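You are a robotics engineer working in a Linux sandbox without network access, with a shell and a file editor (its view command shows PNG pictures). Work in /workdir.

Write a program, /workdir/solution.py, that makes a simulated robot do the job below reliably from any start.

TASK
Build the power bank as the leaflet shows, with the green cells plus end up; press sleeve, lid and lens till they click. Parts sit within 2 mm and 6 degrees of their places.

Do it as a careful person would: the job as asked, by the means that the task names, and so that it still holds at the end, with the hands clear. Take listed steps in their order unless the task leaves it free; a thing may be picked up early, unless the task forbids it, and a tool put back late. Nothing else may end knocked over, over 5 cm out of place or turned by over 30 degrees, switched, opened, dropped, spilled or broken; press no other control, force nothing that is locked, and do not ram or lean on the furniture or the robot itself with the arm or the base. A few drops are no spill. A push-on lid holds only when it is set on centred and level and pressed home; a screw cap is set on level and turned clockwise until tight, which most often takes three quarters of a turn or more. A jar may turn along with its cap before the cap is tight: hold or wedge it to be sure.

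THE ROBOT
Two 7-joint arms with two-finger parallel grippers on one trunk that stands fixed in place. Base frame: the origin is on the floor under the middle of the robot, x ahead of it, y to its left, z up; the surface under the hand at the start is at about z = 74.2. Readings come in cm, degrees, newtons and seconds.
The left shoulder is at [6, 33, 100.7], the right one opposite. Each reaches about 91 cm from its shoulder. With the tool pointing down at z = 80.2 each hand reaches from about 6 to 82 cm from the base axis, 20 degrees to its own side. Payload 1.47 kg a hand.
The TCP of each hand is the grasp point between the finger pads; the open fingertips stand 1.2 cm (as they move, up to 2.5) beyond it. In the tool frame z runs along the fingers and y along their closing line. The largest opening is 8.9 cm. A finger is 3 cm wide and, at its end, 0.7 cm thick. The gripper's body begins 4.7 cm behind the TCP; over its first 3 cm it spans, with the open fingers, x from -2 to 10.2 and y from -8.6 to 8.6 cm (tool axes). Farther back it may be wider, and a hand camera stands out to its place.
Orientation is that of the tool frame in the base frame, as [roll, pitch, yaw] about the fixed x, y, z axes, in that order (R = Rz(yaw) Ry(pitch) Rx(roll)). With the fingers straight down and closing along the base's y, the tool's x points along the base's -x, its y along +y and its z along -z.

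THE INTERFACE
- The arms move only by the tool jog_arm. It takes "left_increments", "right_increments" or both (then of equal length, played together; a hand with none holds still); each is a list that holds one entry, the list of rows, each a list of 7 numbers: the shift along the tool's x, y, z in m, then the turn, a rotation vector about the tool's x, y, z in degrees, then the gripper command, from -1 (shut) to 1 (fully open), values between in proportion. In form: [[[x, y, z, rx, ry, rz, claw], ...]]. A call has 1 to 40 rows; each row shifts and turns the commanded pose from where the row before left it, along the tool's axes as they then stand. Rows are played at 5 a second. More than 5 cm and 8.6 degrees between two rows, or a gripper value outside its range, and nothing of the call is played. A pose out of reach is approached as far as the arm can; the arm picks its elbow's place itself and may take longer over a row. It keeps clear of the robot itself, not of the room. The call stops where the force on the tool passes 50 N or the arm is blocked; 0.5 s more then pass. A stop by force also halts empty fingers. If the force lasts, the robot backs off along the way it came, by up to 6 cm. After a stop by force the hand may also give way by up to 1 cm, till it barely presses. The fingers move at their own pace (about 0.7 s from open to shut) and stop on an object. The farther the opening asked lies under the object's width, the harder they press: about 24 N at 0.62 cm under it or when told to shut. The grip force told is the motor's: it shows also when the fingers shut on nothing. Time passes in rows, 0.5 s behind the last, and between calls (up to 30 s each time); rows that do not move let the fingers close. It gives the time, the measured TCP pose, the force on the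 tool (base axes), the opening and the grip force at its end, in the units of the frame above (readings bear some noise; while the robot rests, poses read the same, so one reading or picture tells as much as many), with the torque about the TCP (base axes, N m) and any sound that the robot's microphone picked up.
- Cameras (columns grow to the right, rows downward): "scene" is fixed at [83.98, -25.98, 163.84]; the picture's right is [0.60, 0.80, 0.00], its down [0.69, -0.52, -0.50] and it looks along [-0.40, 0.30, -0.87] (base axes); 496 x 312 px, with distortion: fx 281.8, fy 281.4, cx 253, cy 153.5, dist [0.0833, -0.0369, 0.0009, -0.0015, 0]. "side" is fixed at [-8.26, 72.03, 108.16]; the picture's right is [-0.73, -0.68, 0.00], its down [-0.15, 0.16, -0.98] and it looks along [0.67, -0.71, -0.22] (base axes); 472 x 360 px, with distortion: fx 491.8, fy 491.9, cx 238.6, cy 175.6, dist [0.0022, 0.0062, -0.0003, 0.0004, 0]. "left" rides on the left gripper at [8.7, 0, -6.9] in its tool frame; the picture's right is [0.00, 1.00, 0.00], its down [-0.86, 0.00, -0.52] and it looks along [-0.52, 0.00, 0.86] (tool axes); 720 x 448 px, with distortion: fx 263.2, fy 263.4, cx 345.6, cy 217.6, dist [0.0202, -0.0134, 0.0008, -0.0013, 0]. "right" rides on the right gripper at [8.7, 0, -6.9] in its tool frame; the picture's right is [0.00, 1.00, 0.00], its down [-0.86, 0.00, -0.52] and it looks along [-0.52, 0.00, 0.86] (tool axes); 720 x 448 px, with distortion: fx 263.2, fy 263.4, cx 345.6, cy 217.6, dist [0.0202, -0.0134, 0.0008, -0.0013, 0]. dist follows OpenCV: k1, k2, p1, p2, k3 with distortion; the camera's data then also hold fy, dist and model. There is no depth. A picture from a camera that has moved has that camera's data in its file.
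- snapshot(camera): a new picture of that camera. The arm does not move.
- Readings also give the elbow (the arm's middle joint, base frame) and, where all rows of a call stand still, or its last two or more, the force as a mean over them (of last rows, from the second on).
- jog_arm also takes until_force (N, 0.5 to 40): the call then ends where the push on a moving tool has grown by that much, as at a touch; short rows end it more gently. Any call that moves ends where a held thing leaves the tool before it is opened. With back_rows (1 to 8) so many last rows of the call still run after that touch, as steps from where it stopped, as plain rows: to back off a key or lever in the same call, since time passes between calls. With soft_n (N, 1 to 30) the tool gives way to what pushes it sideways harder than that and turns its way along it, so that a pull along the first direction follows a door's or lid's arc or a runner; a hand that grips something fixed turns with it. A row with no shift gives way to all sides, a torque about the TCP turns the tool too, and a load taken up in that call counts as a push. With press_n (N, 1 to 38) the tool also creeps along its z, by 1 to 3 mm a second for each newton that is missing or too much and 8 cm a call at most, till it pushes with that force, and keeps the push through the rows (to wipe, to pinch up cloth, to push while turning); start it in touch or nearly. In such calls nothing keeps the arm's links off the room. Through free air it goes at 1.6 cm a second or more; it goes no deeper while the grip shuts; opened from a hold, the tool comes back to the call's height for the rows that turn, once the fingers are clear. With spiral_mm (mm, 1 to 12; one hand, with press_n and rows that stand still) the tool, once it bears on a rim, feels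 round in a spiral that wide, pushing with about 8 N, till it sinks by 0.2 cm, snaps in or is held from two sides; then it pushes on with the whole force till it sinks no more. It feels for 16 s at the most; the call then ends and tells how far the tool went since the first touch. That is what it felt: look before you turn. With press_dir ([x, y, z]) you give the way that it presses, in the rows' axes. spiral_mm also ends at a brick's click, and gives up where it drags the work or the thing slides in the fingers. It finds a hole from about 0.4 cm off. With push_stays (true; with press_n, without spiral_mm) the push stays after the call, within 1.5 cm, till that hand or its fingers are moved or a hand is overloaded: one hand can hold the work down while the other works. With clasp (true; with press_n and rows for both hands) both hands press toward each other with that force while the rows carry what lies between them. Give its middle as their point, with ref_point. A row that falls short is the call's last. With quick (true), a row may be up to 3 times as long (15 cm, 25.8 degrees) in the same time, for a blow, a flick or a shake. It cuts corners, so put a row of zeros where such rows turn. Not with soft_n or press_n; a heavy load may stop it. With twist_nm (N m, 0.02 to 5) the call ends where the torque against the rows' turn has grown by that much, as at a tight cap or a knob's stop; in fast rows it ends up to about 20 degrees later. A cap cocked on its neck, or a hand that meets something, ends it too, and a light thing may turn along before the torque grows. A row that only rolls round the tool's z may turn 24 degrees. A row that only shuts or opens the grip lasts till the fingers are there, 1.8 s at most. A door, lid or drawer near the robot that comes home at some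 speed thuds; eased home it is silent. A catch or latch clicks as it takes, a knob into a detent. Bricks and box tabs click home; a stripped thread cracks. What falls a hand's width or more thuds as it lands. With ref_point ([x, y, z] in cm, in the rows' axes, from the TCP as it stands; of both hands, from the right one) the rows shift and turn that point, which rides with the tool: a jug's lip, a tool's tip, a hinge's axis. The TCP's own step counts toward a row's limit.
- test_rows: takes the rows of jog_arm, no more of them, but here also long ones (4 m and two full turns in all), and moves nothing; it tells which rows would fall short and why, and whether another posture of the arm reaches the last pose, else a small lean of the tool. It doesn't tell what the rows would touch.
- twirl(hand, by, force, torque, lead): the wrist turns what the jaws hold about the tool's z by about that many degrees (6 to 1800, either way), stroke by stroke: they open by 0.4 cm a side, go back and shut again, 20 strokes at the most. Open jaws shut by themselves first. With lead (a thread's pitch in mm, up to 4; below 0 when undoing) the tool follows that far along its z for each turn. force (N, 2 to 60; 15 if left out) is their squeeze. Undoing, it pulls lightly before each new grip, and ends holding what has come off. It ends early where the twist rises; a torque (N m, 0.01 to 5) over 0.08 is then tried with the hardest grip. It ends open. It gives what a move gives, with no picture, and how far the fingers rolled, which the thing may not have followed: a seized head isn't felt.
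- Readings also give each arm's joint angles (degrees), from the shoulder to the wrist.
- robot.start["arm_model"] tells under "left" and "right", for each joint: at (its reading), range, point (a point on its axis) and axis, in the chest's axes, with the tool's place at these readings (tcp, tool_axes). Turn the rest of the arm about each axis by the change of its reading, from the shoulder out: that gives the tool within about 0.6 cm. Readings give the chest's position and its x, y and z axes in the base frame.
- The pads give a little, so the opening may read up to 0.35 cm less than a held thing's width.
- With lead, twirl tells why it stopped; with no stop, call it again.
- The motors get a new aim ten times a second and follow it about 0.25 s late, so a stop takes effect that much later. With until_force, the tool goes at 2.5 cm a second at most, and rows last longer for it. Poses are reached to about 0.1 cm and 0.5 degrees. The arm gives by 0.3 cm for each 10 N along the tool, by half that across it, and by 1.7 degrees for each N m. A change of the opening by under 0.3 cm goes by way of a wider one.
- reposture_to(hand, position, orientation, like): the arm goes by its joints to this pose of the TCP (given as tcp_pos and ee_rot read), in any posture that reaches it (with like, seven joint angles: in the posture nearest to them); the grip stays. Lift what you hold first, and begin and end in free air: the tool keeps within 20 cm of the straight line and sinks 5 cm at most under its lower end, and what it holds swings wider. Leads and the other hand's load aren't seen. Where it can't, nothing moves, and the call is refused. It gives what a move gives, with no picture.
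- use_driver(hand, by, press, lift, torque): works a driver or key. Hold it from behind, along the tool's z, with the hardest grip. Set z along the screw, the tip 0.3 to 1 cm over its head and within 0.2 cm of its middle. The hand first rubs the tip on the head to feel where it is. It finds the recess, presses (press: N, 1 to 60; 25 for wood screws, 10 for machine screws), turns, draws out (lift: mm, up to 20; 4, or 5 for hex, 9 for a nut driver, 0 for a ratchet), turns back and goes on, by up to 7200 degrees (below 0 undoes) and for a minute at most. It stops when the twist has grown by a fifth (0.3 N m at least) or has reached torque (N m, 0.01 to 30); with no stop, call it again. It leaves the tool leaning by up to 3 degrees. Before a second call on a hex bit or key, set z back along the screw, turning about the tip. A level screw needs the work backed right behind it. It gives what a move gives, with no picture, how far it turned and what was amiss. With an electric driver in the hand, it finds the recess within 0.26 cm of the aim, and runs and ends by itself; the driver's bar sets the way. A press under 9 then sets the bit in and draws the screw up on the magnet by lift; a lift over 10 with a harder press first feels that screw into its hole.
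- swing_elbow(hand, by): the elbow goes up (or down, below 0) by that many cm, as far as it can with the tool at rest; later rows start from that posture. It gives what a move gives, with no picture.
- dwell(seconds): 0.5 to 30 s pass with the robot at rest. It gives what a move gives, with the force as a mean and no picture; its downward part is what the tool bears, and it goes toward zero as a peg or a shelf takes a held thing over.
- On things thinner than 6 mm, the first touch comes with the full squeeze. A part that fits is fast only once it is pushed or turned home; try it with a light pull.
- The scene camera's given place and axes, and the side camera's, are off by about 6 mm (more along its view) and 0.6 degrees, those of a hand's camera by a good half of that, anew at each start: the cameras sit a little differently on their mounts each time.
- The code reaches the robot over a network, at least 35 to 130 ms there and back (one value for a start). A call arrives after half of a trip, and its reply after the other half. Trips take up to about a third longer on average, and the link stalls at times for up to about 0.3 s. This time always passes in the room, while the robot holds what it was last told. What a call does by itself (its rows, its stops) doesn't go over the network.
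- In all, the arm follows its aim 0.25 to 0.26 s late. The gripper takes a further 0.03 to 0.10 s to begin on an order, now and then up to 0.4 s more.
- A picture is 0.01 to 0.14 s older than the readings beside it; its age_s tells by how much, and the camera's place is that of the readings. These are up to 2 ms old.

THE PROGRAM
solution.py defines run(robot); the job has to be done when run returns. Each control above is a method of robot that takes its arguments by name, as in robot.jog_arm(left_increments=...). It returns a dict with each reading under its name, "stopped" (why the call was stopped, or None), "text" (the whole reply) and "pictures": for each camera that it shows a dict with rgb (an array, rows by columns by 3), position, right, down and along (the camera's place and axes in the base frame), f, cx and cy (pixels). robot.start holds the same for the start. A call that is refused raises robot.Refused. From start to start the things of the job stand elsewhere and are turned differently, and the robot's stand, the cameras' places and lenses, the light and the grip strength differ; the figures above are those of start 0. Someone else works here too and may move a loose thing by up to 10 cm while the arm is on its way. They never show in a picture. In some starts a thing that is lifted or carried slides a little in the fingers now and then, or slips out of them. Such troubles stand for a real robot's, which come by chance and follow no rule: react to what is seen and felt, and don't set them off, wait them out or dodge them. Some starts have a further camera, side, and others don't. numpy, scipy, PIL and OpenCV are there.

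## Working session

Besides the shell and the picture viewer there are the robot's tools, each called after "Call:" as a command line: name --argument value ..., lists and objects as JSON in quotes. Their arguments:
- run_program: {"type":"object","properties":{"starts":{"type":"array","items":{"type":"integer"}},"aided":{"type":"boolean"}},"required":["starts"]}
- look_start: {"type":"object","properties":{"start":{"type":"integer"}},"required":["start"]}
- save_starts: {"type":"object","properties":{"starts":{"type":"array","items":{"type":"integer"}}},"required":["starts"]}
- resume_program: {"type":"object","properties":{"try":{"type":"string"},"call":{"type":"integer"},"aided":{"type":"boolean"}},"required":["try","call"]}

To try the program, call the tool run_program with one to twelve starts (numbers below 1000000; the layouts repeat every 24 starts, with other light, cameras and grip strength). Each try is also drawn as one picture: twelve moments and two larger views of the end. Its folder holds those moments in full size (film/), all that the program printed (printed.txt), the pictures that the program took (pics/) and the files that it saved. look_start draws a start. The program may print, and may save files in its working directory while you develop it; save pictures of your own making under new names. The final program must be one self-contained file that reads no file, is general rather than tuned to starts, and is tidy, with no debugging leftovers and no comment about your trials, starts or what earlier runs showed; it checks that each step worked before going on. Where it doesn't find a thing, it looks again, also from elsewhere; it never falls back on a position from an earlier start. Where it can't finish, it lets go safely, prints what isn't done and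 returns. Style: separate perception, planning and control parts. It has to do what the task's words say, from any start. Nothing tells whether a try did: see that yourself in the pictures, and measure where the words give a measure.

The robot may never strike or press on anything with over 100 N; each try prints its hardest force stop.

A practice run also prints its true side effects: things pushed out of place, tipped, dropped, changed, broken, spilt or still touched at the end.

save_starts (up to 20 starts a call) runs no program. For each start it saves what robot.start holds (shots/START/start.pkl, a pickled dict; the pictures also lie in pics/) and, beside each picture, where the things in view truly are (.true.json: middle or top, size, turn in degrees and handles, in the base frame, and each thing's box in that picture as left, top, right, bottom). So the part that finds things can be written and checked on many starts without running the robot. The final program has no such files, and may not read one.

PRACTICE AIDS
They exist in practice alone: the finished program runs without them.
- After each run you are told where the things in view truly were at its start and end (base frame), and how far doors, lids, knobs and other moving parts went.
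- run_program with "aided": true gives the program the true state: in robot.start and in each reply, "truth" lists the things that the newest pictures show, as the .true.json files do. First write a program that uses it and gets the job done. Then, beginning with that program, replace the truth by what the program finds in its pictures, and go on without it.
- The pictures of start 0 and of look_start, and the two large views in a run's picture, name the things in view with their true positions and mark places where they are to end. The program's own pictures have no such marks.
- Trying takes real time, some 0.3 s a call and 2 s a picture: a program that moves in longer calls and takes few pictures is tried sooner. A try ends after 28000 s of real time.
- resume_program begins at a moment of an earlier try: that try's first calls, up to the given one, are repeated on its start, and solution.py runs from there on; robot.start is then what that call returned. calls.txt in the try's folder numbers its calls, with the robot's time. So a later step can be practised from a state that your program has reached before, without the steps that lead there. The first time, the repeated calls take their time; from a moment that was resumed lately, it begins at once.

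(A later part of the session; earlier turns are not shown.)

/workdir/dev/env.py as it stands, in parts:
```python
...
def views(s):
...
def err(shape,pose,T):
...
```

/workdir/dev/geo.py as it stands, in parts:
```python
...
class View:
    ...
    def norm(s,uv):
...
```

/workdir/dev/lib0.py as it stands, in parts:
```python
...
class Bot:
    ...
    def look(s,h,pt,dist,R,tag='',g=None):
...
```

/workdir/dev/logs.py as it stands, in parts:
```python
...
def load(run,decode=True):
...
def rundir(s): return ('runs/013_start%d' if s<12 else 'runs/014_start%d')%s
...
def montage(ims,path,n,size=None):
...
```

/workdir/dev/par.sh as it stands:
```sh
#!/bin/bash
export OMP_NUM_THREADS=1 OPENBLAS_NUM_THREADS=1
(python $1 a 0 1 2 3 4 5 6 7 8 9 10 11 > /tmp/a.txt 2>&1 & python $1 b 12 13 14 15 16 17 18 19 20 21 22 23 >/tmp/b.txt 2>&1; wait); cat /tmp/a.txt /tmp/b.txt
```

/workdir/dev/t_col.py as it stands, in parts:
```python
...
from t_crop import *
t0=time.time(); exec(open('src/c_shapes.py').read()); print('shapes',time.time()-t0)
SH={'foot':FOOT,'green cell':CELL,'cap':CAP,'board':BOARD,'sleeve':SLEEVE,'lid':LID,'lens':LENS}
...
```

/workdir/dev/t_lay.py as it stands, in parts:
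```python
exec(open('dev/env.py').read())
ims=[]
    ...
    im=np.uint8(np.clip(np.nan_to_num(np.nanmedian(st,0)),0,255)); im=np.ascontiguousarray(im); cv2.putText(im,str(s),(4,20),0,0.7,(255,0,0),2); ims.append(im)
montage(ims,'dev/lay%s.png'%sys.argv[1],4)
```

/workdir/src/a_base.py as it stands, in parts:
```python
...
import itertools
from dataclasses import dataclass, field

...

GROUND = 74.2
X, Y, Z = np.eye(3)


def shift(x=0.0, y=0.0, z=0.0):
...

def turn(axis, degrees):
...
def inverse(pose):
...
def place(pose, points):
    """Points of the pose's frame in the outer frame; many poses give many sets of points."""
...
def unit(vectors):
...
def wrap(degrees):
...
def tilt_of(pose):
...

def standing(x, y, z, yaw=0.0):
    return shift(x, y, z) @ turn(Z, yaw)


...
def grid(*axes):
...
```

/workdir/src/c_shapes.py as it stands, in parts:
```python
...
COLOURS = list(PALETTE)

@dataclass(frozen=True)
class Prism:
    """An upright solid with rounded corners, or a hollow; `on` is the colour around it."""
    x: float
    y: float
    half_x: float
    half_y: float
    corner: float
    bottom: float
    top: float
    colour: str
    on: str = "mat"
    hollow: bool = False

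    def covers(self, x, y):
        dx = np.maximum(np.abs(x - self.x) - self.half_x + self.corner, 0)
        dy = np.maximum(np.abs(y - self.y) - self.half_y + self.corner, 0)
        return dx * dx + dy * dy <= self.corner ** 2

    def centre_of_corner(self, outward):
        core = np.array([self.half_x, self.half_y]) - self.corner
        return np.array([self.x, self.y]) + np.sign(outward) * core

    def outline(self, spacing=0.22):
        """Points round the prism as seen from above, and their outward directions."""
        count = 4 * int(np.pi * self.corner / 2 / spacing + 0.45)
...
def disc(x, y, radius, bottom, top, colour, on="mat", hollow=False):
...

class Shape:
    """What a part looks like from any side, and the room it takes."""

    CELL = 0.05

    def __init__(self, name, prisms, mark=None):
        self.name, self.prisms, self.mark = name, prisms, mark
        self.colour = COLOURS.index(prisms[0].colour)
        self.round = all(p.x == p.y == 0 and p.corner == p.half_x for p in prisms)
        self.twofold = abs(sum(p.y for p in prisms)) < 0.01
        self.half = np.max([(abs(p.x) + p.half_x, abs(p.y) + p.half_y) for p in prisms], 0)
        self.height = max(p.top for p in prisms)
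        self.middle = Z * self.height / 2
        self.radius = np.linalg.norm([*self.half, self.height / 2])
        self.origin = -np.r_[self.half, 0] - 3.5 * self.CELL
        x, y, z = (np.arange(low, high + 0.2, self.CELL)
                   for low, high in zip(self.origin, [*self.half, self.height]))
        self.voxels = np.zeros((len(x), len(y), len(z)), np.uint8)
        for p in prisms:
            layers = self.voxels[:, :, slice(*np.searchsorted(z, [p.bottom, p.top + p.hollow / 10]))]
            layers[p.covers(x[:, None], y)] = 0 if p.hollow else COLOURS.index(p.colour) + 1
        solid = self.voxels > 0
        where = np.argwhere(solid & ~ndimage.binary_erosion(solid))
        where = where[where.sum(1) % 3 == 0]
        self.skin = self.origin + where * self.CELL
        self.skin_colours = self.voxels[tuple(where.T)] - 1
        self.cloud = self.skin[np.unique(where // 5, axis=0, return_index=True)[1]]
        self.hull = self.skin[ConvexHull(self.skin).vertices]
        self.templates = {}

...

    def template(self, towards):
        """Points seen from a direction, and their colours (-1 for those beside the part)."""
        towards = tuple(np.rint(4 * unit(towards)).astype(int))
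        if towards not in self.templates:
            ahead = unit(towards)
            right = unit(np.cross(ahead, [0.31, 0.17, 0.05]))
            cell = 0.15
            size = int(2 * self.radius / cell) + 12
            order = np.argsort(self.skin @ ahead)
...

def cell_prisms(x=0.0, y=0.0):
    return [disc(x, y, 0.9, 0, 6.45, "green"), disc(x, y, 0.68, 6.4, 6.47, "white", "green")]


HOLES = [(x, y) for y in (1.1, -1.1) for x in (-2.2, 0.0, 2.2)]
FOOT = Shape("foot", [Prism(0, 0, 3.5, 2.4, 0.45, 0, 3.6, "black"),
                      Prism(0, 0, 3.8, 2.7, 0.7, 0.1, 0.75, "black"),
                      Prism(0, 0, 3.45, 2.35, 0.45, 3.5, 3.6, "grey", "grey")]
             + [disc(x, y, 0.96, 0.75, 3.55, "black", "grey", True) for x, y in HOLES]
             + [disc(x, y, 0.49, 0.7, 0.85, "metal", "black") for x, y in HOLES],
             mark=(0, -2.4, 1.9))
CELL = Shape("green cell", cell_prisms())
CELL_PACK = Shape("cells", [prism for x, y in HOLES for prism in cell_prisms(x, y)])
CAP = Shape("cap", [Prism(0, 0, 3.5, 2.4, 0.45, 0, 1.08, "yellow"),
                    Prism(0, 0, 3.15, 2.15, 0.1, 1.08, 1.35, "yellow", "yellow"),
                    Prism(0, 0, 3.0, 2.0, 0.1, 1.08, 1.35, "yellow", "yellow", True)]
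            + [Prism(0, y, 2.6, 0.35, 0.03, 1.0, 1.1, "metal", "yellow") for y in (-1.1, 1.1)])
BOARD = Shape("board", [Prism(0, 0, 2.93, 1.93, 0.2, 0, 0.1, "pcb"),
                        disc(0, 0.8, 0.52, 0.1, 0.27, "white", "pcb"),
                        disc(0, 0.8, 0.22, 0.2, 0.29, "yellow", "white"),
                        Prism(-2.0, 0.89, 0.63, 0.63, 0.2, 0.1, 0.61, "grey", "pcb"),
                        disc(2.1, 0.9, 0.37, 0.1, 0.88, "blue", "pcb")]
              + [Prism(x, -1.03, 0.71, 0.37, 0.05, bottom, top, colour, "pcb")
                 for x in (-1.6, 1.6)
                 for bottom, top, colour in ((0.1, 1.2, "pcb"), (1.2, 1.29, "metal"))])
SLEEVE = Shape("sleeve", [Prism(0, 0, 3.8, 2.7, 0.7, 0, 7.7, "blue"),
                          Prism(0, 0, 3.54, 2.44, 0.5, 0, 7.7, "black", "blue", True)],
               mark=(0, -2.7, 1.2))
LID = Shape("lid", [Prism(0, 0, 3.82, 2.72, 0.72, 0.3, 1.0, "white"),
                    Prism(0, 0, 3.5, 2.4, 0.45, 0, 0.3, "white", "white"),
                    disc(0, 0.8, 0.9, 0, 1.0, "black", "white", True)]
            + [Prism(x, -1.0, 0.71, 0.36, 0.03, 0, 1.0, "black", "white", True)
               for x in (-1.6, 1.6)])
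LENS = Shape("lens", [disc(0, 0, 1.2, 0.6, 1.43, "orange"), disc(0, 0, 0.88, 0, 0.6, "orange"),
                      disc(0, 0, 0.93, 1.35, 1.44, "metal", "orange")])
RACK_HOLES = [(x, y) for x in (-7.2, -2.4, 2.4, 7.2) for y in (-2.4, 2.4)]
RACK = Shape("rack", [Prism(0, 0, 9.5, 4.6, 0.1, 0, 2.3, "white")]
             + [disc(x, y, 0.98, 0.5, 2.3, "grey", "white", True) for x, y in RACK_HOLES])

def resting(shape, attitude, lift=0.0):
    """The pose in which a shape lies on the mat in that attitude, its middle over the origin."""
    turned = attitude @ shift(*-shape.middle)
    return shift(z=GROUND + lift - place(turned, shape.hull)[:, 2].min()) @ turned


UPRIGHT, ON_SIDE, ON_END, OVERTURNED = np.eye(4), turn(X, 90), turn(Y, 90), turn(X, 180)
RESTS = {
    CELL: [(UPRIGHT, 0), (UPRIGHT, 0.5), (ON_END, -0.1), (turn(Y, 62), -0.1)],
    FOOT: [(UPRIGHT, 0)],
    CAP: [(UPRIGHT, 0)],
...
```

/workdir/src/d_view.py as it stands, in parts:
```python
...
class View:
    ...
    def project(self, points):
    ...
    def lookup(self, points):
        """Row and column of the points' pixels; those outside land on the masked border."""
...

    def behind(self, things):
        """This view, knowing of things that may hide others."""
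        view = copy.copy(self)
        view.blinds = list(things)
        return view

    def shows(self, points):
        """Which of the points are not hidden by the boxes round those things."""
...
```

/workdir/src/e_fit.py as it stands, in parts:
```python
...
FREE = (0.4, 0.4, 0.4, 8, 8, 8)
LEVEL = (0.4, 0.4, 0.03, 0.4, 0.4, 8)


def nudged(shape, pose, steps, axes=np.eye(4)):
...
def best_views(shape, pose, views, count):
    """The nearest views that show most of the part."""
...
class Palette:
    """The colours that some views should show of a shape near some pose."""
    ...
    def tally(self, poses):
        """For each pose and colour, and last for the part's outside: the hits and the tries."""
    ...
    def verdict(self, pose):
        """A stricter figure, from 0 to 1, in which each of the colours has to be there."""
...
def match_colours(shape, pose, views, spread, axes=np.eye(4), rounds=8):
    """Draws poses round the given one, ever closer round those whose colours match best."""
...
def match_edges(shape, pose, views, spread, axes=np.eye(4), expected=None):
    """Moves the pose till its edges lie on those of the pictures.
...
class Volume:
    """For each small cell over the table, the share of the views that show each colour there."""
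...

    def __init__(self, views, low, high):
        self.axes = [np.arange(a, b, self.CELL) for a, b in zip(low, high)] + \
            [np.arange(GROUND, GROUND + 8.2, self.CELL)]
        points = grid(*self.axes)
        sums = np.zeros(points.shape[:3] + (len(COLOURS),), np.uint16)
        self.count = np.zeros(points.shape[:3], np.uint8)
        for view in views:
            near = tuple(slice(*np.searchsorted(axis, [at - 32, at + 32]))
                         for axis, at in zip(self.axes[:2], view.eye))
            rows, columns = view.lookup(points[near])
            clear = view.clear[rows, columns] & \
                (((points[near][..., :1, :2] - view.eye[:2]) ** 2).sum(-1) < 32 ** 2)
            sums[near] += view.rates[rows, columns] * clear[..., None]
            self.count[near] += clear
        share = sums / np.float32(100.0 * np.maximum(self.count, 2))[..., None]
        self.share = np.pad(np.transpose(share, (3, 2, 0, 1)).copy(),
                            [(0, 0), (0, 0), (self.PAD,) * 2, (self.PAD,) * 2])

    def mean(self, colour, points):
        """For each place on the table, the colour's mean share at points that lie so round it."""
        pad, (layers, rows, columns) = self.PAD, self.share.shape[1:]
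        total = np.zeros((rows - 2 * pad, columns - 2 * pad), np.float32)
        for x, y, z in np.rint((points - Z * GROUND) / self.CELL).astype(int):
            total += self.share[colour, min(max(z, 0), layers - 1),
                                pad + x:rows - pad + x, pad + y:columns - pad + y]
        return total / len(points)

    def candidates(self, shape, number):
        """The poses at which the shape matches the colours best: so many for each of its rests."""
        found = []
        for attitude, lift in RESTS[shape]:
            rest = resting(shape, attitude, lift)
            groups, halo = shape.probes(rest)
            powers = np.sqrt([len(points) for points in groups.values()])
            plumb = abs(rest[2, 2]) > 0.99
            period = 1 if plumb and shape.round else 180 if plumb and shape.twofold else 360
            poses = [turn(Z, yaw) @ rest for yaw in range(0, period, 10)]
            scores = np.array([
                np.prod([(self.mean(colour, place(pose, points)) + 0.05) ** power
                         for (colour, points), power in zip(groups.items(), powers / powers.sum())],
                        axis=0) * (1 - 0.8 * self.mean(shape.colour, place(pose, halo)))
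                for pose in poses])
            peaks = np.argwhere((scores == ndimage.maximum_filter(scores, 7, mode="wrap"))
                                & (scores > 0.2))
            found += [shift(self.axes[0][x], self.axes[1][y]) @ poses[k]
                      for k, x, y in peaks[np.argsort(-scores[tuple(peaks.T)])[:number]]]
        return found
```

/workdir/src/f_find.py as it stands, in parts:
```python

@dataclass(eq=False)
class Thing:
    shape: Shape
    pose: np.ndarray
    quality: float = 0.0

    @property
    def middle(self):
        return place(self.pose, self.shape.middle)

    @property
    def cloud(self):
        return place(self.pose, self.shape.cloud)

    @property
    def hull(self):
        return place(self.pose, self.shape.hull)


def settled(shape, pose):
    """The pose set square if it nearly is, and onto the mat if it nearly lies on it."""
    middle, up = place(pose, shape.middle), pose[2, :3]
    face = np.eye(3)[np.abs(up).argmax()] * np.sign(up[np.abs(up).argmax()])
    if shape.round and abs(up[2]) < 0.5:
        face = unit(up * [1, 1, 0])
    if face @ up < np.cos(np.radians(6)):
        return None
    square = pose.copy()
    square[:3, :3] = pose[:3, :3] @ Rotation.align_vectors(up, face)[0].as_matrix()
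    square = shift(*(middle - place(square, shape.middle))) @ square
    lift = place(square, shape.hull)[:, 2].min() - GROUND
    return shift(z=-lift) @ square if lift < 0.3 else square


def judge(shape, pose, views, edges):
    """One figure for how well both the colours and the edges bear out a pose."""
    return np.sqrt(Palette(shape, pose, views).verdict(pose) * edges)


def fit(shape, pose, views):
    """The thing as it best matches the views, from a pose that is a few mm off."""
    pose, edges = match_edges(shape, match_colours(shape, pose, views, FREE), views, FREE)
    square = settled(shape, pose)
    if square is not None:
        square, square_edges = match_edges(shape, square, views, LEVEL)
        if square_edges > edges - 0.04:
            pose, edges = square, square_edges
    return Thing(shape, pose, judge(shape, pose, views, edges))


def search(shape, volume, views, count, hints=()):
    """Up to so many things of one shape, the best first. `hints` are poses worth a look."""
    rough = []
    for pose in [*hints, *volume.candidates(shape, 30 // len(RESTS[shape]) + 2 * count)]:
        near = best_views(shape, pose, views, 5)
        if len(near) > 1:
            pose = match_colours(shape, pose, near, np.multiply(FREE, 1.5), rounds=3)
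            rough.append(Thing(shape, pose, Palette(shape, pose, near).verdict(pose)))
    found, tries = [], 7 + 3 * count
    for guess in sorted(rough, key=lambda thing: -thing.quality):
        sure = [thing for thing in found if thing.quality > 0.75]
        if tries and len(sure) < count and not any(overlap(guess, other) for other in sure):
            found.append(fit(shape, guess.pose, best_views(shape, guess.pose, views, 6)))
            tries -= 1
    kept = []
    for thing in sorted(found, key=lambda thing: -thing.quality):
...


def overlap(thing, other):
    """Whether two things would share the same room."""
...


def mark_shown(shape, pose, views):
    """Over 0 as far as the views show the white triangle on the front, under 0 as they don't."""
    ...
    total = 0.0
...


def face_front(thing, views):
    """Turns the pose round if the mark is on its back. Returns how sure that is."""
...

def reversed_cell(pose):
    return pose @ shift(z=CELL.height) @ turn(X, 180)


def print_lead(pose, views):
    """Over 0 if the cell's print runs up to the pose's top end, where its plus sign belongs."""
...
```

View /workdir/dev/m.png

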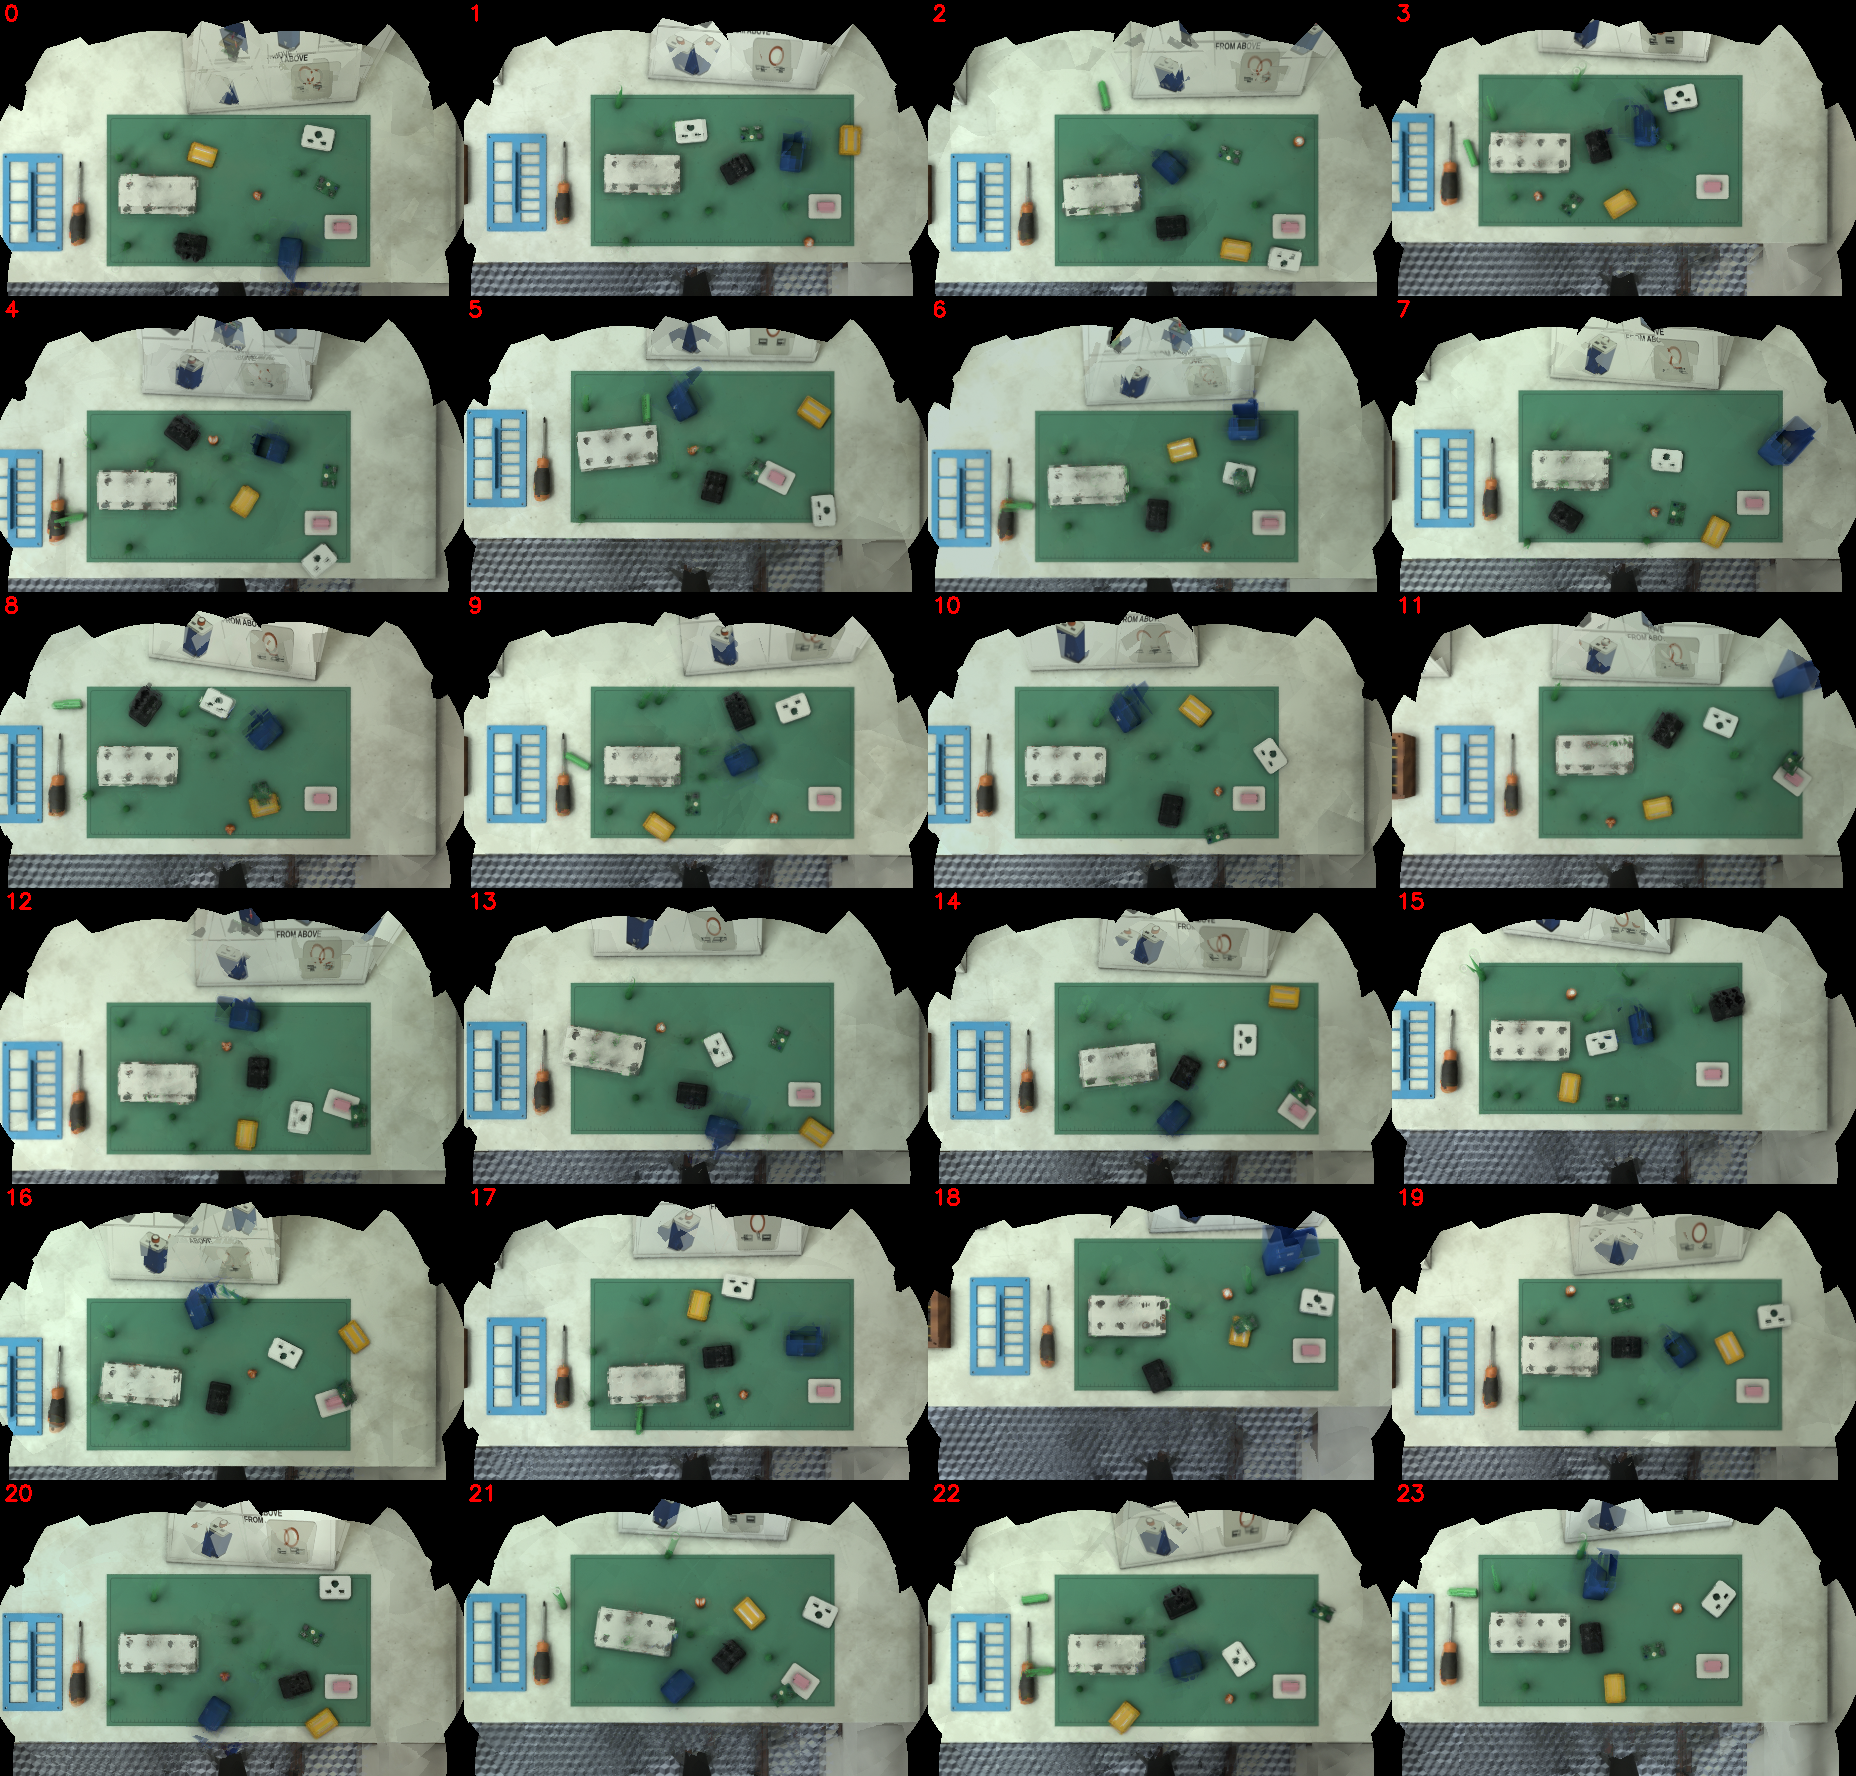

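```bash
cd /workdir; python - <<'E'
import sys; sys.path.insert(0,'dev')
from logs import *
L=load(rundir(3),False)
print({n:(list(r['pictures']) if isinstance(r,dict) else r) for n,k,r in L})
print(L[1][2]['text']); print(L[0][2]['arm_model']['left']['range'])
print([ (n,r['clock']) for n,k,r in L[:12] if 'clock' in r])
E
ls runs; grep -h -i -e "heard" -e "stopped" runs/010*/printed.txt runs/011*/printed.txt | cut -c1-420 | head -12; cat runs/011*/calls.txt | tail -5
```

```text
{'start': ['scene', 'right', 'left', 'side'], 'reposture_to': [], 'snapshot': ['left']}
clock: 2.0
left_tcp_pos: [42.74, 17.52, 106.74]
left_ee_rot: [180.0, 0.0, -180.0]
left_force: [-0.6, 0.0, -0.1]
left_moment: [-0.03, 0.04, -0.01]
left_gripper_width: 8.88
left_grip_force: 0.0
left_joint angles: [59.1, -18.6, -30.6, 116.4, -9.5, 79.9, -148.5]
left_elbow: [5.73, 38.42, 129.6]
right_tcp_pos: [36.95, -16.22, 106.71]
right_ee_rot: [179.7, -0.4, 172.4]
right_force: [-0.3, -0.1, -0.8]
right_moment: [-0.01, 0.01, -0.02]
right_gripper_width: 8.88
right_grip_force: 0.0
right_joint angles: [34.0, -24.7, -4.6, 124.3, -1.5, 80.4, -142.4]
right_elbow: [-0.07, -37.33, 129.58]
the right forearm leant on something, up to 42 N
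chest position: [-0.01, 0.01, 100.7]
chest axes: [[1.0, 0.0, 0.0], [0.0, 1.0, 0.0], [0.0, 0.0, 1.0]]
hardest press of base, trunk or arm so far: 42 N
stops so far: 1
stopped (right hand): the arm was blocked; the commanded pose is now the measured one
[[-175.0, 175.0], [-116.0, 118.0], [-175.0, 175.0], [-3.0, 181.0], [-175.0, 175.0], [-95.0, 178.0], [-175.0, 175.0]]
[('start', 0.0), ('reposture_to', 2.0), ('reposture_to', 4.3), ('reposture_to', 5.5), ('reposture_to', 7.3), ('reposture_to', 9.2), ('reposture_to', 12.6), ('reposture_to', 14.9)]
003_start0
004_start0
005_start0
006_start0
007_start0
008_start0
009_start0
010_start0
011_start0
012_start0
013_start0
013_start1
013_start10
013_start11
013_start2
013_start3
013_start4
013_start5
013_start6
013_start7
013_start8
013_start9
014_start12
014_start13
014_start14
014_start15
014_start16
014_start17
014_start18
014_start19
014_start20
014_start21
014_start22
014_start23
down[ 52.43 -21.08  77.12] r [ 52.39 -21.    77.45] [-180.0, -0.2, 61.7] F [-0.1, -0.8, -0.1] M [-0.02, 0.02, 0.0] w 1.55 0.1 t 177.5 ['hardest press of base, trunk or arm so far: 36 N', 'stops so far: 1', "stopped in row 1 (right hand): the force on the tool changed by as much as was asked; the commanded pose now lies on the row's line, as far along as the tool got"]
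board[47.9   3.94 83.5 ] r [48.02  3.98 85.23] [179.9, 0.2, -88.2] F [0.3, 0.0, 0.2] M [-0.01, 0.0, 0.0] w 0.66 24.3 t 188.5 ['hardest press of base, trunk or arm so far: 36 N', 'stops so far: 1', "stopped in row 2 (right hand): the force on the tool changed by as much as was asked; the commanded pose now lies on the row's line, as far along as the tool got"]
sleeve[46.8  3.9 81. ] r [46.86  3.98 81.9 ] [180.0, 0.0, 91.8] F [-0.3, 0.8, 1.3] M [-0.09, -0.1, 0.0] w 5.37 23.4 t 208.6 ['heard: snap', 'hardest press of base, trunk or arm so far: 36 N', 'stops so far: 1', "stopped in row 10 (right hand): the force on the tool changed by as much as was asked; the commanded pose now lies on the row's line, as far along as the tool got"]
lid[47.   4.  83.5] r [47.04  4.12 85.08] [-179.9, -0.1, -88.2] F [-1.1, -0.1, 0.8] M [-0.02, 0.05, -0.04] w 5.42 23.7 t 235.4 ['stopped in row 4 (right hand): the force on the tool changed']
lid[47.   4.  83.5] r [47.04  4.11 84.91] [-179.9, 0.0, -88.2] F [-2.0, -1.6, 1.2] M [0.0, 0.05, 0.0] w 5.42 23.9 t 237.4 ['heard: snap', 'stopped in row 6 (right hand): the force on the tool changed']
lens[46.2   3.97 83.5 ] r [46.19  4.02 85.99] [179.8, 0.1, 91.9] F [-0.2, -0.1, 0.5] M [-0.01, -0.1, 0.03] w 2.35 24.0 t 258.7 ['heard: snap', 'stopped in row 4 (right hand): the force on the tool changed']
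lens[46.2   3.97 83.5 ] r [46.22  4.05 85.99] [179.8, 0.1, 91.9] F [-0.8, -1.0, 1.1] M [0.01, -0.04, -0.04] w 2.35 23.9 t 260.4 ['stopped in row 5 (right hand): the force on the tool changed']
185 260.4 s jog_arm
186 260.5 s snapshot
187 261.7 s jog_arm
188 262.6 s jog_arm
189 262.7 s snapshot
```

```bash
cd /workdir; python - <<'E'
s=open('src/a_base.py').read()
s=s.replace("from dataclasses import dataclass, field","from dataclasses import dataclass, field, replace").replace("GROUND = 74.2\n","GROUND = 74.2\nBARE_TABLE = GROUND - 0.2\n")
s=s.replace('''def standing(''','''def upon(face):
    """The turn that takes z into another direction."""
    axis = np.cross(Z, face)
    return turn(unit(axis) if axis.any() else X, np.degrees(np.arccos(np.clip(face[2], -1, 1))))


def standing(''')
open('src/a_base.py','w').write(s)

s=open('src/c_shapes.py').read()
s=s.replace('''    def __init__(self, name, prisms, mark=None):
        self.name, self.prisms, self.mark = name, prisms, mark
''','''    def __init__(self, name, prisms, mark=None, rests=((UPRIGHT, 0),)):
        self.name, self.prisms, self.mark, self.rests = name, prisms, mark, rests
''').replace('''    """What a part looks like from any side, and the room it takes."""
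''','''    """What a part looks like from any side, and the room it takes.

    `mark` is the place of a triangle on its front; `rests` are the attitudes and the heights
    over the mat in which it is looked for.
    """
''').replace("class Shape:","UPRIGHT, ON_SIDE, ON_END, OVERTURNED = np.eye(4), turn(X, 90), turn(Y, 90), turn(X, 180)\n\n\nclass Shape:")
s=s.replace('''    def covers(self, x, y):''','''    def moved(self, x, y, z):
        return replace(self, x=self.x + x, y=self.y + y, bottom=self.bottom + z, top=self.top + z)

    def covers(self, x, y):''')
s=s.replace('''    def template(self, towards):''','''    def resting(self, attitude, lift=0.0):
        """The pose in which it lies on the mat in that attitude, its middle over the origin."""
        turned = attitude @ shift(*-self.middle)
        return shift(z=GROUND + lift - place(turned, self.hull)[:, 2].min()) @ turned

    def face_up(self, pose):
        """The direction, in its own frame, that is upward in the rest nearest to a pose."""
        up = pose[2, :3]
        if self.round and abs(up[2]) < 0.7:
            return unit(up * [1, 1, 0])
        return np.where(np.arange(3) == np.abs(up).argmax(), np.sign(up), 0)

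    def template(self, towards):''')
a=s.index('def resting(shape'); s=s[:a].rstrip()+'\n'
s=s.replace('''def cell_prisms(x=0.0, y=0.0):
    return [disc(x, y, 0.9, 0, 6.45, "green"), disc(x, y, 0.68, 6.4, 6.47, "white", "green")]


''','')
s=s.replace('''CELL = Shape("green cell", cell_prisms())
CELL_PACK = Shape("cells", [prism for x, y in HOLES for prism in cell_prisms(x, y)])''','''CELL = Shape("green cell", [disc(0, 0, 0.9, 0, 6.45, "green"),
                            disc(0, 0, 0.68, 6.4, 6.47, "white", "green")],
             rests=[(UPRIGHT, 0), (ON_END, -0.1), (turn(Y, 62), -0.1)])
CELL_PACK = Shape("cells", [prism.moved(x, y, 0) for x, y in HOLES for prism in CELL.prisms])''')
s=s.replace('''(1.2, 1.29, "metal"))])''','''(1.2, 1.29, "metal"))],
              rests=[(UPRIGHT, 0), (UPRIGHT, 0.6), (UPRIGHT, 1.2)])''')
s=s.replace("mark=(0, -2.7, 1.2))","mark=(0, -2.7, 1.2), rests=[(UPRIGHT, 0), (ON_SIDE, 0), (ON_END, 0)])")
s+='''

@dataclass(frozen=True)
class Step:
    """One part's place in the foot's frame, and how it gets there.

    From `entry` over its seat it can meet the other parts. It is let go `drop` over its seat,
    or else pressed down with `force`.
    """
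    shape: Shape
    seat: tuple
    entry: float
    force: float = 5.0
    drop: float = 0.0
    clicks: bool = False


STEPS = [Step(FOOT, (0, 0, 0), 0),
         *(Step(CELL, (x, y, 0.75), 6.5, drop=1.6) for x, y in HOLES),
         Step(CAP, (0, 0, 6.5), 0.75),
         Step(BOARD, (0, 0, 7.6), 0.3),
         Step(SLEEVE, (0, 0, 0.8), 8.1, force=16, clicks=True),
         Step(LID, (0, 0, 8.2), 0.7, force=22, clicks=True),
         Step(LENS, (0, 0.8, 8.6), 0.6, force=12, clicks=True)]
'''
open('src/c_shapes.py','w').write(s)

s=open('src/d_view.py').read()
s=s.replace('''    def behind(self, things):''','''    def without(self, things):
        """This view with some things masked out."""
        view = copy.copy(self)
        view.clear = self.clear.copy()
        for thing in things:
            if (place(inverse(self.pose), thing.hull)[:, 2] > 1).all():
                hull = cv2.convexHull(np.int32(self.project(thing.hull)))
                cv2.fillConvexPoly(view.clear, hull, 0)
                cv2.polylines(view.clear, [hull], True, 0, 5)
        return view

    def behind(self, things):''')
open('src/d_view.py','w').write(s)

s=open('src/e_fit.py').read()
s=s.replace("RESTS[shape]","shape.rests").replace("resting(shape, attitude, lift)","shape.resting(attitude, lift)")
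s=s.replace('''    def __init__(self, views, low, high):
        self.axes = [np.arange(a, b, self.CELL) for a, b in zip(low, high)] + \\
            [np.arange(GROUND, GROUND + 8.2, self.CELL)]
''','''    def __init__(self, views):
        self.axes = [np.arange(low, high, self.CELL) for low, high in zip(*WORKSPACE)]
''').replace("LEVEL = (0.4, 0.4, 0.03, 0.4, 0.4, 8)\n","LEVEL = (0.4, 0.4, 0.03, 0.4, 0.4, 8)\nWORKSPACE = np.array([(28, -50, GROUND), (90, 56, GROUND + 10.4)])\n")
s=s.replace('''    def mean(self, colour, points):''','''    def votes(self, colour):
        return np.moveaxis(self.share[COLOURS.index(colour), :, self.PAD:-self.PAD,
                                      self.PAD:-self.PAD], 0, -1)

    def mat(self):
        """The low and the high corner of the mat."""
        seen = self.votes("mat")[..., 0] > 0.6
        spans = [axis[seen.sum(1 - k) > 20] for k, axis in enumerate(self.axes[:2])]
        return np.transpose([(span.min(), span.max()) for span in spans])

    def mean(self, colour, points):''')
open('src/e_fit.py','w').write(s)

s=open('src/f_find.py').read()
a=s.index('@dataclass(eq=False)'); b=s.index('def judge(')
s=s[:a]+'''@dataclass(eq=False)
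class Thing:
    """A part at its pose, how well the pictures bore that out, and those still true to it."""
    shape: Shape
    pose: np.ndarray
    quality: float = 0.0
    views: list = field(default_factory=list)

    @property
    def middle(self):
        return place(self.pose, self.shape.middle)

    @property
    def cloud(self):
        return place(self.pose, self.shape.cloud)

    @property
    def hull(self):
        return place(self.pose, self.shape.hull)


def settled(shape, pose):
    """The pose set square, and onto the mat if it nearly lies on it; None if it leans."""
    up, face = pose[2, :3], shape.face_up(pose)
    if face @ up < np.cos(np.radians(7)):
        return None
    square = pose.copy()
    square[:3, :3] = pose[:3, :3] @ Rotation.align_vectors(up, face)[0].as_matrix()
    square = shift(*(place(pose, shape.middle) - place(square, shape.middle))) @ square
    lift = place(square, shape.hull)[:, 2].min() - GROUND
    ground = 0 if lift > -0.12 else BARE_TABLE - GROUND
    return shift(z=ground - lift) @ square if lift < 0.25 else square


'''+s[b:]
s=s.replace("return Thing(shape, pose, judge(shape, pose, views, edges))","return Thing(shape, pose, judge(shape, pose, views, edges), views)")
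a=s.index('def search('); b=s.index('def overlap(')
s=s[:a]+'''def follow(thing, views, spread=LEVEL):
    """The thing as new views show it, if it has at most slid a little."""
    pose = match_colours(thing.shape, thing.pose, views, spread)
    pose, edges = match_edges(thing.shape, pose, views, spread, expected=thing.pose)
    return Thing(thing.shape, pose, judge(thing.shape, pose, views, edges), views)


def search(shape, volume, views, count, hints=(), taken=()):
    """Up to so many things of one shape, the best first. `hints` are poses worth a look."""
    rough = []
    for pose in [*hints, *volume.candidates(shape, 30 // len(shape.rests) + 2 * count)]:
        near = best_views(shape, pose, views, 5)
        if len(near) > 1:
            pose = match_colours(shape, pose, near, np.multiply(FREE, 1.5), rounds=3)
            rough.append(Thing(shape, pose, Palette(shape, pose, near).verdict(pose)))
    found, tries = [], 7 + 3 * count
    for guess in sorted(rough, key=lambda thing: -thing.quality):
        sure = [thing for thing in found if thing.quality > 0.75]
        if tries and len(sure) < count and not overlap(guess, [*sure, *taken]):
            found.append(fit(shape, guess.pose, best_views(shape, guess.pose, views, 6)))
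            tries -= 1
    kept = []
    for thing in sorted(found, key=lambda thing: -thing.quality):
        if thing.quality > 0.5 and not overlap(thing, [*kept, *taken]):
            kept.append(thing)
    return kept[:count]


'''+s[b:]
a=s.index('def overlap('); b=s.index('def mark_shown(')
s=s[:a]+'''def overlap(thing, others):
    """Whether a thing would share its room with any of some others of its shape."""
    shape = thing.shape
    core = np.r_[shape.half, shape.height / 2] * (0.8 if shape.round else 1)
    for other in others:
        inside = np.abs(place(inverse(other.pose), thing.cloud) - shape.middle) < core
        if inside.all(1).mean() > 0.06 or np.linalg.norm(thing.middle - other.middle) < 1.2:
            return True
    return False


'''+s[b:]
s+='''

def plus_up(cell, views):
    """Turns the pose over if the cell's plus end is its bottom. Returns how sure that is."""
    lead = print_lead(cell.pose, views)
    if lead < (-0.05 if cell.pose[2, 2] > 0.95 else 0):
        cell.pose = cell.pose @ shift(z=CELL.height) @ turn(X, 180)
    return abs(lead)


def seen_in_hand(shape, expected, view):
    """Where a held part lies in the tool frame, and how well the view bears that out.

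    The pads leave it free only to slide between them; a small shift counts as none in depth.
    """
    start = view.tool @ expected
    loose, tight = (0.4, 0.04, 0.4, 0.5, 6, 1), (0.15, 0.04, 0.04, 0.5, 0.7, 1)
    pose = match_colours(shape, start, [view], loose, view.tool)
    pose, edges = match_edges(shape, pose, [view], loose, view.tool, start)
    near, near_edges = match_edges(shape, pose, [view], tight, view.tool, start)
    if near_edges > edges - 0.04:
        pose, edges = near, near_edges
    return inverse(view.tool) @ pose, judge(shape, pose, [view], edges)
'''
a=s.index('def reversed_cell'); b=s.index('def print_lead'); s=s[:a]+s[b:]
open('src/f_find.py','w').write(s)
E
cat > src/g_scene.py <<'E'


class Scene:
    """What lies where: the loose parts, the bank as far as it is built, and all the rest."""

    def __init__(self):
        self.loose, self.built, self.racks = [], {}, []
        self.mat, self.clutter = None, np.zeros((0, 3))

    @property
    def things(self):
        return [*self.racks, *self.built.values(), *self.loose]

    @property
    def foot(self):
        return self.built[STEPS[0]]

    def missing(self):
        """The shapes of which fewer are known than the bank needs."""
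        known = [thing.shape for thing in self.things]
        needed = [step.shape for step in STEPS]
        return [shape for shape in dict.fromkeys(needed) if known.count(shape) < needed.count(shape)]

    def seat(self, step):
        """Where a step's part belongs, as told by the part that it rests on."""
        guide = self.guide(step)
        origin = STEPS[1].seat[2] * Z if guide.shape is CELL_PACK else next(
            done.seat for done, thing in self.built.items() if thing is guide)
        return guide.pose @ shift(*np.subtract(step.seat, origin))

    def guide(self, step):
        if step.shape is CAP:
            return self.pack
        shape = {CELL: FOOT, BOARD: CAP, SLEEVE: CAP, LID: SLEEVE, LENS: LID}[step.shape]
        return next(thing for thing in self.built.values() if thing.shape is shape)

    def add(self, step, thing):
        self.loose = [other for other in self.loose if other is not thing]
        self.built[step] = thing
        self.pack = Thing(CELL_PACK, self.foot.pose @ shift(z=STEPS[1].seat[2]))

    def move_bank(self, change):
        for thing in [*self.built.values(), self.pack]:
            thing.pose = change @ thing.pose

    def screened(self, thing, views, held=None):
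        """The views, knowing of what can hide a thing; not of what only holds or encloses it."""
        blinds = [other for other in self.things if other is not thing]
        if thing.shape is not CELL and thing not in self.loose:
            order = [step.shape for step in STEPS]
            rank = order.index(CELL if thing.shape is CELL_PACK else thing.shape)
            blinds = [other for other in blinds if other not in self.built.values()
                      or order.index(other.shape) > rank
                      or other.shape is FOOT and thing.shape is CELL_PACK]
        return [view.behind(blinds + [held] * (held is not None)) for view in views]

    def lying_on(self, thing):
        """The loose part, if any, that lies on this one."""
        for other in self.loose:
            over = place(inverse(thing.pose), other.cloud)
            if other is not thing and other.hull[:, 2].min() > thing.hull[:, 2].min() - 0.3 and \
                    (np.abs(over[:, :2]) < thing.shape.half).all(1).mean() > 0.08 and \
                    thing.pose[2, 2] > 0.9 and other.middle[2] > thing.middle[2] + 0.2:
                return other
        return None

    def gone(self, view, near):
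        """A loose part near a point that the view should show and does not, if there is one."""
        for thing in self.loose:
            if np.linalg.norm(thing.middle - near) < 18:
                palette = Palette(thing.shape, thing.pose, self.screened(thing, [view]))
                hits, tries = palette.tally(thing.pose[None])
                own = thing.shape.colour
                if tries.sum() > 0.7 * palette.most and hits[0, own] < 0.04 * tries[0, own]:
                    return thing
        return None

    def read(self, views):
        """Finds everything anew."""
        volume = Volume(views)
        if self.mat is None:
            self.mat = volume.mat()
        earlier, self.loose, self.racks = self.things, [], []
        self.racks = search(RACK, volume, views, 1)
        if self.built:
            self.find_bank(volume, views)
        for shape in (BOARD, FOOT, SLEEVE, CAP, LID, LENS, CELL):
            steps = [step for step in STEPS if step.shape is shape and step not in self.built]
            hints = [thing.pose for thing in earlier if thing.shape is shape]
            if shape is CELL:
                hints += [rack.pose @ shift(x, y, 0.5) for rack in self.racks for x, y in RACK_HOLES]
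            if self.built:
                hints += [self.foot.pose @ shift(*step.seat) for step in steps]
            behind = [view.behind(self.things) for view in views]
            taken = [thing for thing in self.built.values() if thing.shape is shape]
            for thing in search(shape, volume, behind, len(steps), hints, taken) if steps else []:
                orient(thing, behind)
                self.loose.append(thing)
        self.find_clutter(views)

    def find_bank(self, volume, views):
        """Follows the bank to where it now stands, and strikes off what has come out of it."""
        steps = sorted(self.built, key=lambda step: step.shape is not SLEEVE)
        mark = np.add(steps[0].seat, steps[0].shape.mark)
        shape = Shape("bank", [prism.moved(*step.seat) for step in steps
                               for prism in step.shape.prisms], mark)
        found = search(shape, volume, views, 1, [self.foot.pose])
        if not found:
            self.built = {}
            return
        face_front(found[0], views)
        self.move_bank(found[0].pose @ inverse(self.foot.pose))
        for step in sorted(self.built, key=STEPS.index)[:0:-1]:
            thing = self.built[step]
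            near = best_views(thing.shape, thing.pose, self.screened(thing, views), 6)
            if follow(thing, near, SEATED).quality < 0.4:
                del self.built[step]
            elif step.shape is not CELL:
                break

    def find_clutter(self, views):
        """Points in the tops of the things that are no parts: where neither mat nor table shows."""
        volume = Volume([view.without(self.things) for view in views])
        points = grid(*volume.axes)
        mat, white = volume.votes("mat"), volume.votes("white")
        solid = (volume.count > 1) & (mat < 0.15) & (mat + white < 0.3)
        on_mat = ((points[..., :2] > self.mat[0] + 0.7) & (points[..., :2] < self.mat[1] - 0.7)).all(-1)
        solid[..., :5] |= (on_mat & (volume.count > 1) & (mat < 0.1))[..., :1]
        solid &= np.cumsum(~solid, axis=2) < 4
        solid &= (points[..., 0] > self.mat[0, 0] - 2.5) & (points[..., 0] < self.mat[1, 0] + 1)
        self.clutter = points[ndimage.binary_opening(solid, np.ones((2, 2, 1), bool))]
        for rack, (x, y) in itertools.product(self.racks, RACK_HOLES):
            cell = Thing(CELL, rack.pose @ shift(x, y, 0.5))
            if not overlap(cell, [thing for thing in self.loose if thing.shape is CELL]) and \
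                    hole_filled(cell, views):
                self.clutter = np.vstack([self.clutter, cell.cloud])


def hole_filled(cell, views):
    """Whether the round top of some cell shows where this one would stand."""
    near = best_views(CELL, cell.pose, views, 6)
    ring = 0.3 * np.array([X, Y, -X, -Y])
    levels = place(cell.pose, ring + np.array([2.5, 3.5, 4.5])[:, None, None] * Z)
    plain = [view.rates[view.lookup(levels)][..., :2].max(-1).mean() for view in near]
    return np.mean(plain) < 70 if plain else True


def orient(thing, views):
    """Tells a part's front from its back, or a cell's plus end. False if that is in doubt."""
    if thing.shape is CELL:
        return plus_up(thing, views) > 0.06 or thing.pose[2, 2] > 0.95
    return thing.shape.mark is None or face_front(thing, views) > 0.1
E
sed -i 's/^LEVEL = \(.*\)$/LEVEL = \1\nSEATED = (0.15, 0.15, 0.1, 1.5, 1.5, 2)/' src/e_fit.py
cat > dev/t_scene.py <<'E'
exec(open('dev/env.py').read())
ims=[]; R={}
for s in map(int,sys.argv[2:]):
    V,T=views(s); t0=time.time(); S=Scene(); S.read(V[:20]); o=[]
    for f in S.things:
        t,e,ey,et=err(f.shape,f.pose,T)
        if f.shape in (CAP,RACK): ey=wrap(2*ey)/2
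        if f.shape is CELL: et=min(abs(et),abs(180-tilt_of(f.pose)-t['tilt']))
        if not(np.linalg.norm(e[:2])<0.17 and abs(e[2])<0.2 and abs(ey)<2.5 and abs(et)<4) or f.quality<0.65: o.append('%s %.2f %s y%.0f t%.0f'%(f.shape.name,f.quality,e,ey,et))
    fill=[]
    for x,y in RACK_HOLES:
        c=Thing(CELL,S.racks[0].pose@shift(x,y,0.5)); near=best_views(CELL,c.pose,V[:20],6); lv=place(c.pose,0.3*np.array([X,Y,-X,-Y])+np.array([2.5,3.5,4.5])[:,None,None]*Z)
        tt=[t['name'][0] for t in T if 'cell' in t['name'] and np.linalg.norm(c.middle-t['centre'])<0.8]
        fill.append((tt[0] if tt else '')+'%d'%np.mean([v.rates[v.lookup(lv)][...,:2].max(-1).mean() for v in near]))
    print(s,'%.0fs'%(time.time()-t0),[m.name for m in S.missing()],o,' '.join(fill),[(a.shape.name,S.lying_on(a).shape.name) for a in S.loose if S.lying_on(a)],flush=True)
    R[s]=(S.mat,S.clutter,[(f.shape.name,f.pose,f.quality) for f in S.things])
    H=np.zeros((260,450)); 
    for pts,sg in [(S.clutter,1)]: np.maximum.at(H,(np.clip((92-pts[:,0])*4,0,259).astype(int),np.clip((58-pts[:,1])*4,0,449).astype(int)),pts[:,2]-74)
    im=cv2.applyColorMap(np.uint8(np.clip(cv2.dilate(H,np.ones((2,2)))*28,0,255)),cv2.COLORMAP_TURBO)[:,:,::-1].copy()
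    for f in S.things: cv2.polylines(im,[cv2.convexHull(np.int32(np.c_[(58-f.hull[:,1])*4,(92-f.hull[:,0])*4]))],True,(255,255,255),1)
    cv2.putText(im,str(s),(4,20),0,0.7,(255,255,255),2); ims.append(im)
montage(ims,'dev/lay%s.png'%sys.argv[1],4); pickle.dump(R,open('dev/scene%s.pkl'%sys.argv[1],'wb'))
E
dev/par.sh dev/t_scene.py; python -c "
import cv2,numpy as np
cv2.imwrite('dev/m.png',np.vstack([cv2.imread('dev/laya.png'),cv2.imread('dev/layb.png')]))"
```

```text
0 23s [] ['lens 0.88 [-0.06  0.    0.08] y0 t7'] 33 47 32 r21 r29 47 31 43 []
1 20s [] [] 35 39 43 r25 r41 31 19 36 []
2 17s [] [] 40 44 40 r15 r40 g9 42 54 []
3 18s [] [] 29 27 26 r55 r36 33 47 35 []
4 17s [] [] 33 45 37 r27 r51 45 32 46 []
5 18s [] ['board 0.67 [-0.06  0.09 -0.22] y-0 t-6', 'green cell 0.77 [ 0.06 -0.04 -0.13] y0 t5'] 37 35 30 r42 r52 23 36 39 []
6 20s [] [] 40 46 g24 r19 r39 42 33 39 [('lid', 'board')]
7 16s [] [] 42 41 43 r21 r47 g17 26 36 []
8 16s [] [] 27 31 24 r34 r43 28 35 29 [('cap', 'board')]
9 18s [] [] 41 41 42 r22 r35 32 23 37 []
10 18s [] [] 29 32 24 r36 r45 29 36 29 []
11 25s [] [] 49 45 g4 r29 r31 39 30 32 []
12 20s [] [] 37 50 33 r24 r40 53 36 52 []
13 18s [] [] 27 26 g33 r38 r26 g37 42 33 []
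14 17s [] [] 45 42 41 r22 r21 g7 21 42 []
15 17s [] [] 28 27 27 r51 r34 37 41 35 []
16 19s [] [] 37 52 45 r28 r44 47 30 49 []
17 17s [] [] 41 44 37 r19 r21 59 41 46 []
18 19s [] ['sleeve 0.63 [0.11 0.01 0.06] y83 t90'] 68 57 68 r23 r24 38 43 31 [('cap', 'board')]
19 18s [] [] 43 33 g26 r26 r61 28 39 37 []
20 17s [] [] 38 39 27 r34 r58 36 36 30 []
21 16s [] ['board 0.75 [-0.01 -0.03 -0.24] y-1 t-4'] 51 40 36 r29 r50 g34 26 24 []
22 18s [] [] 38 39 45 r19 r39 32 25 41 []
23 18s [] [] 27 28 24 r55 r47 30 42 36 []
```

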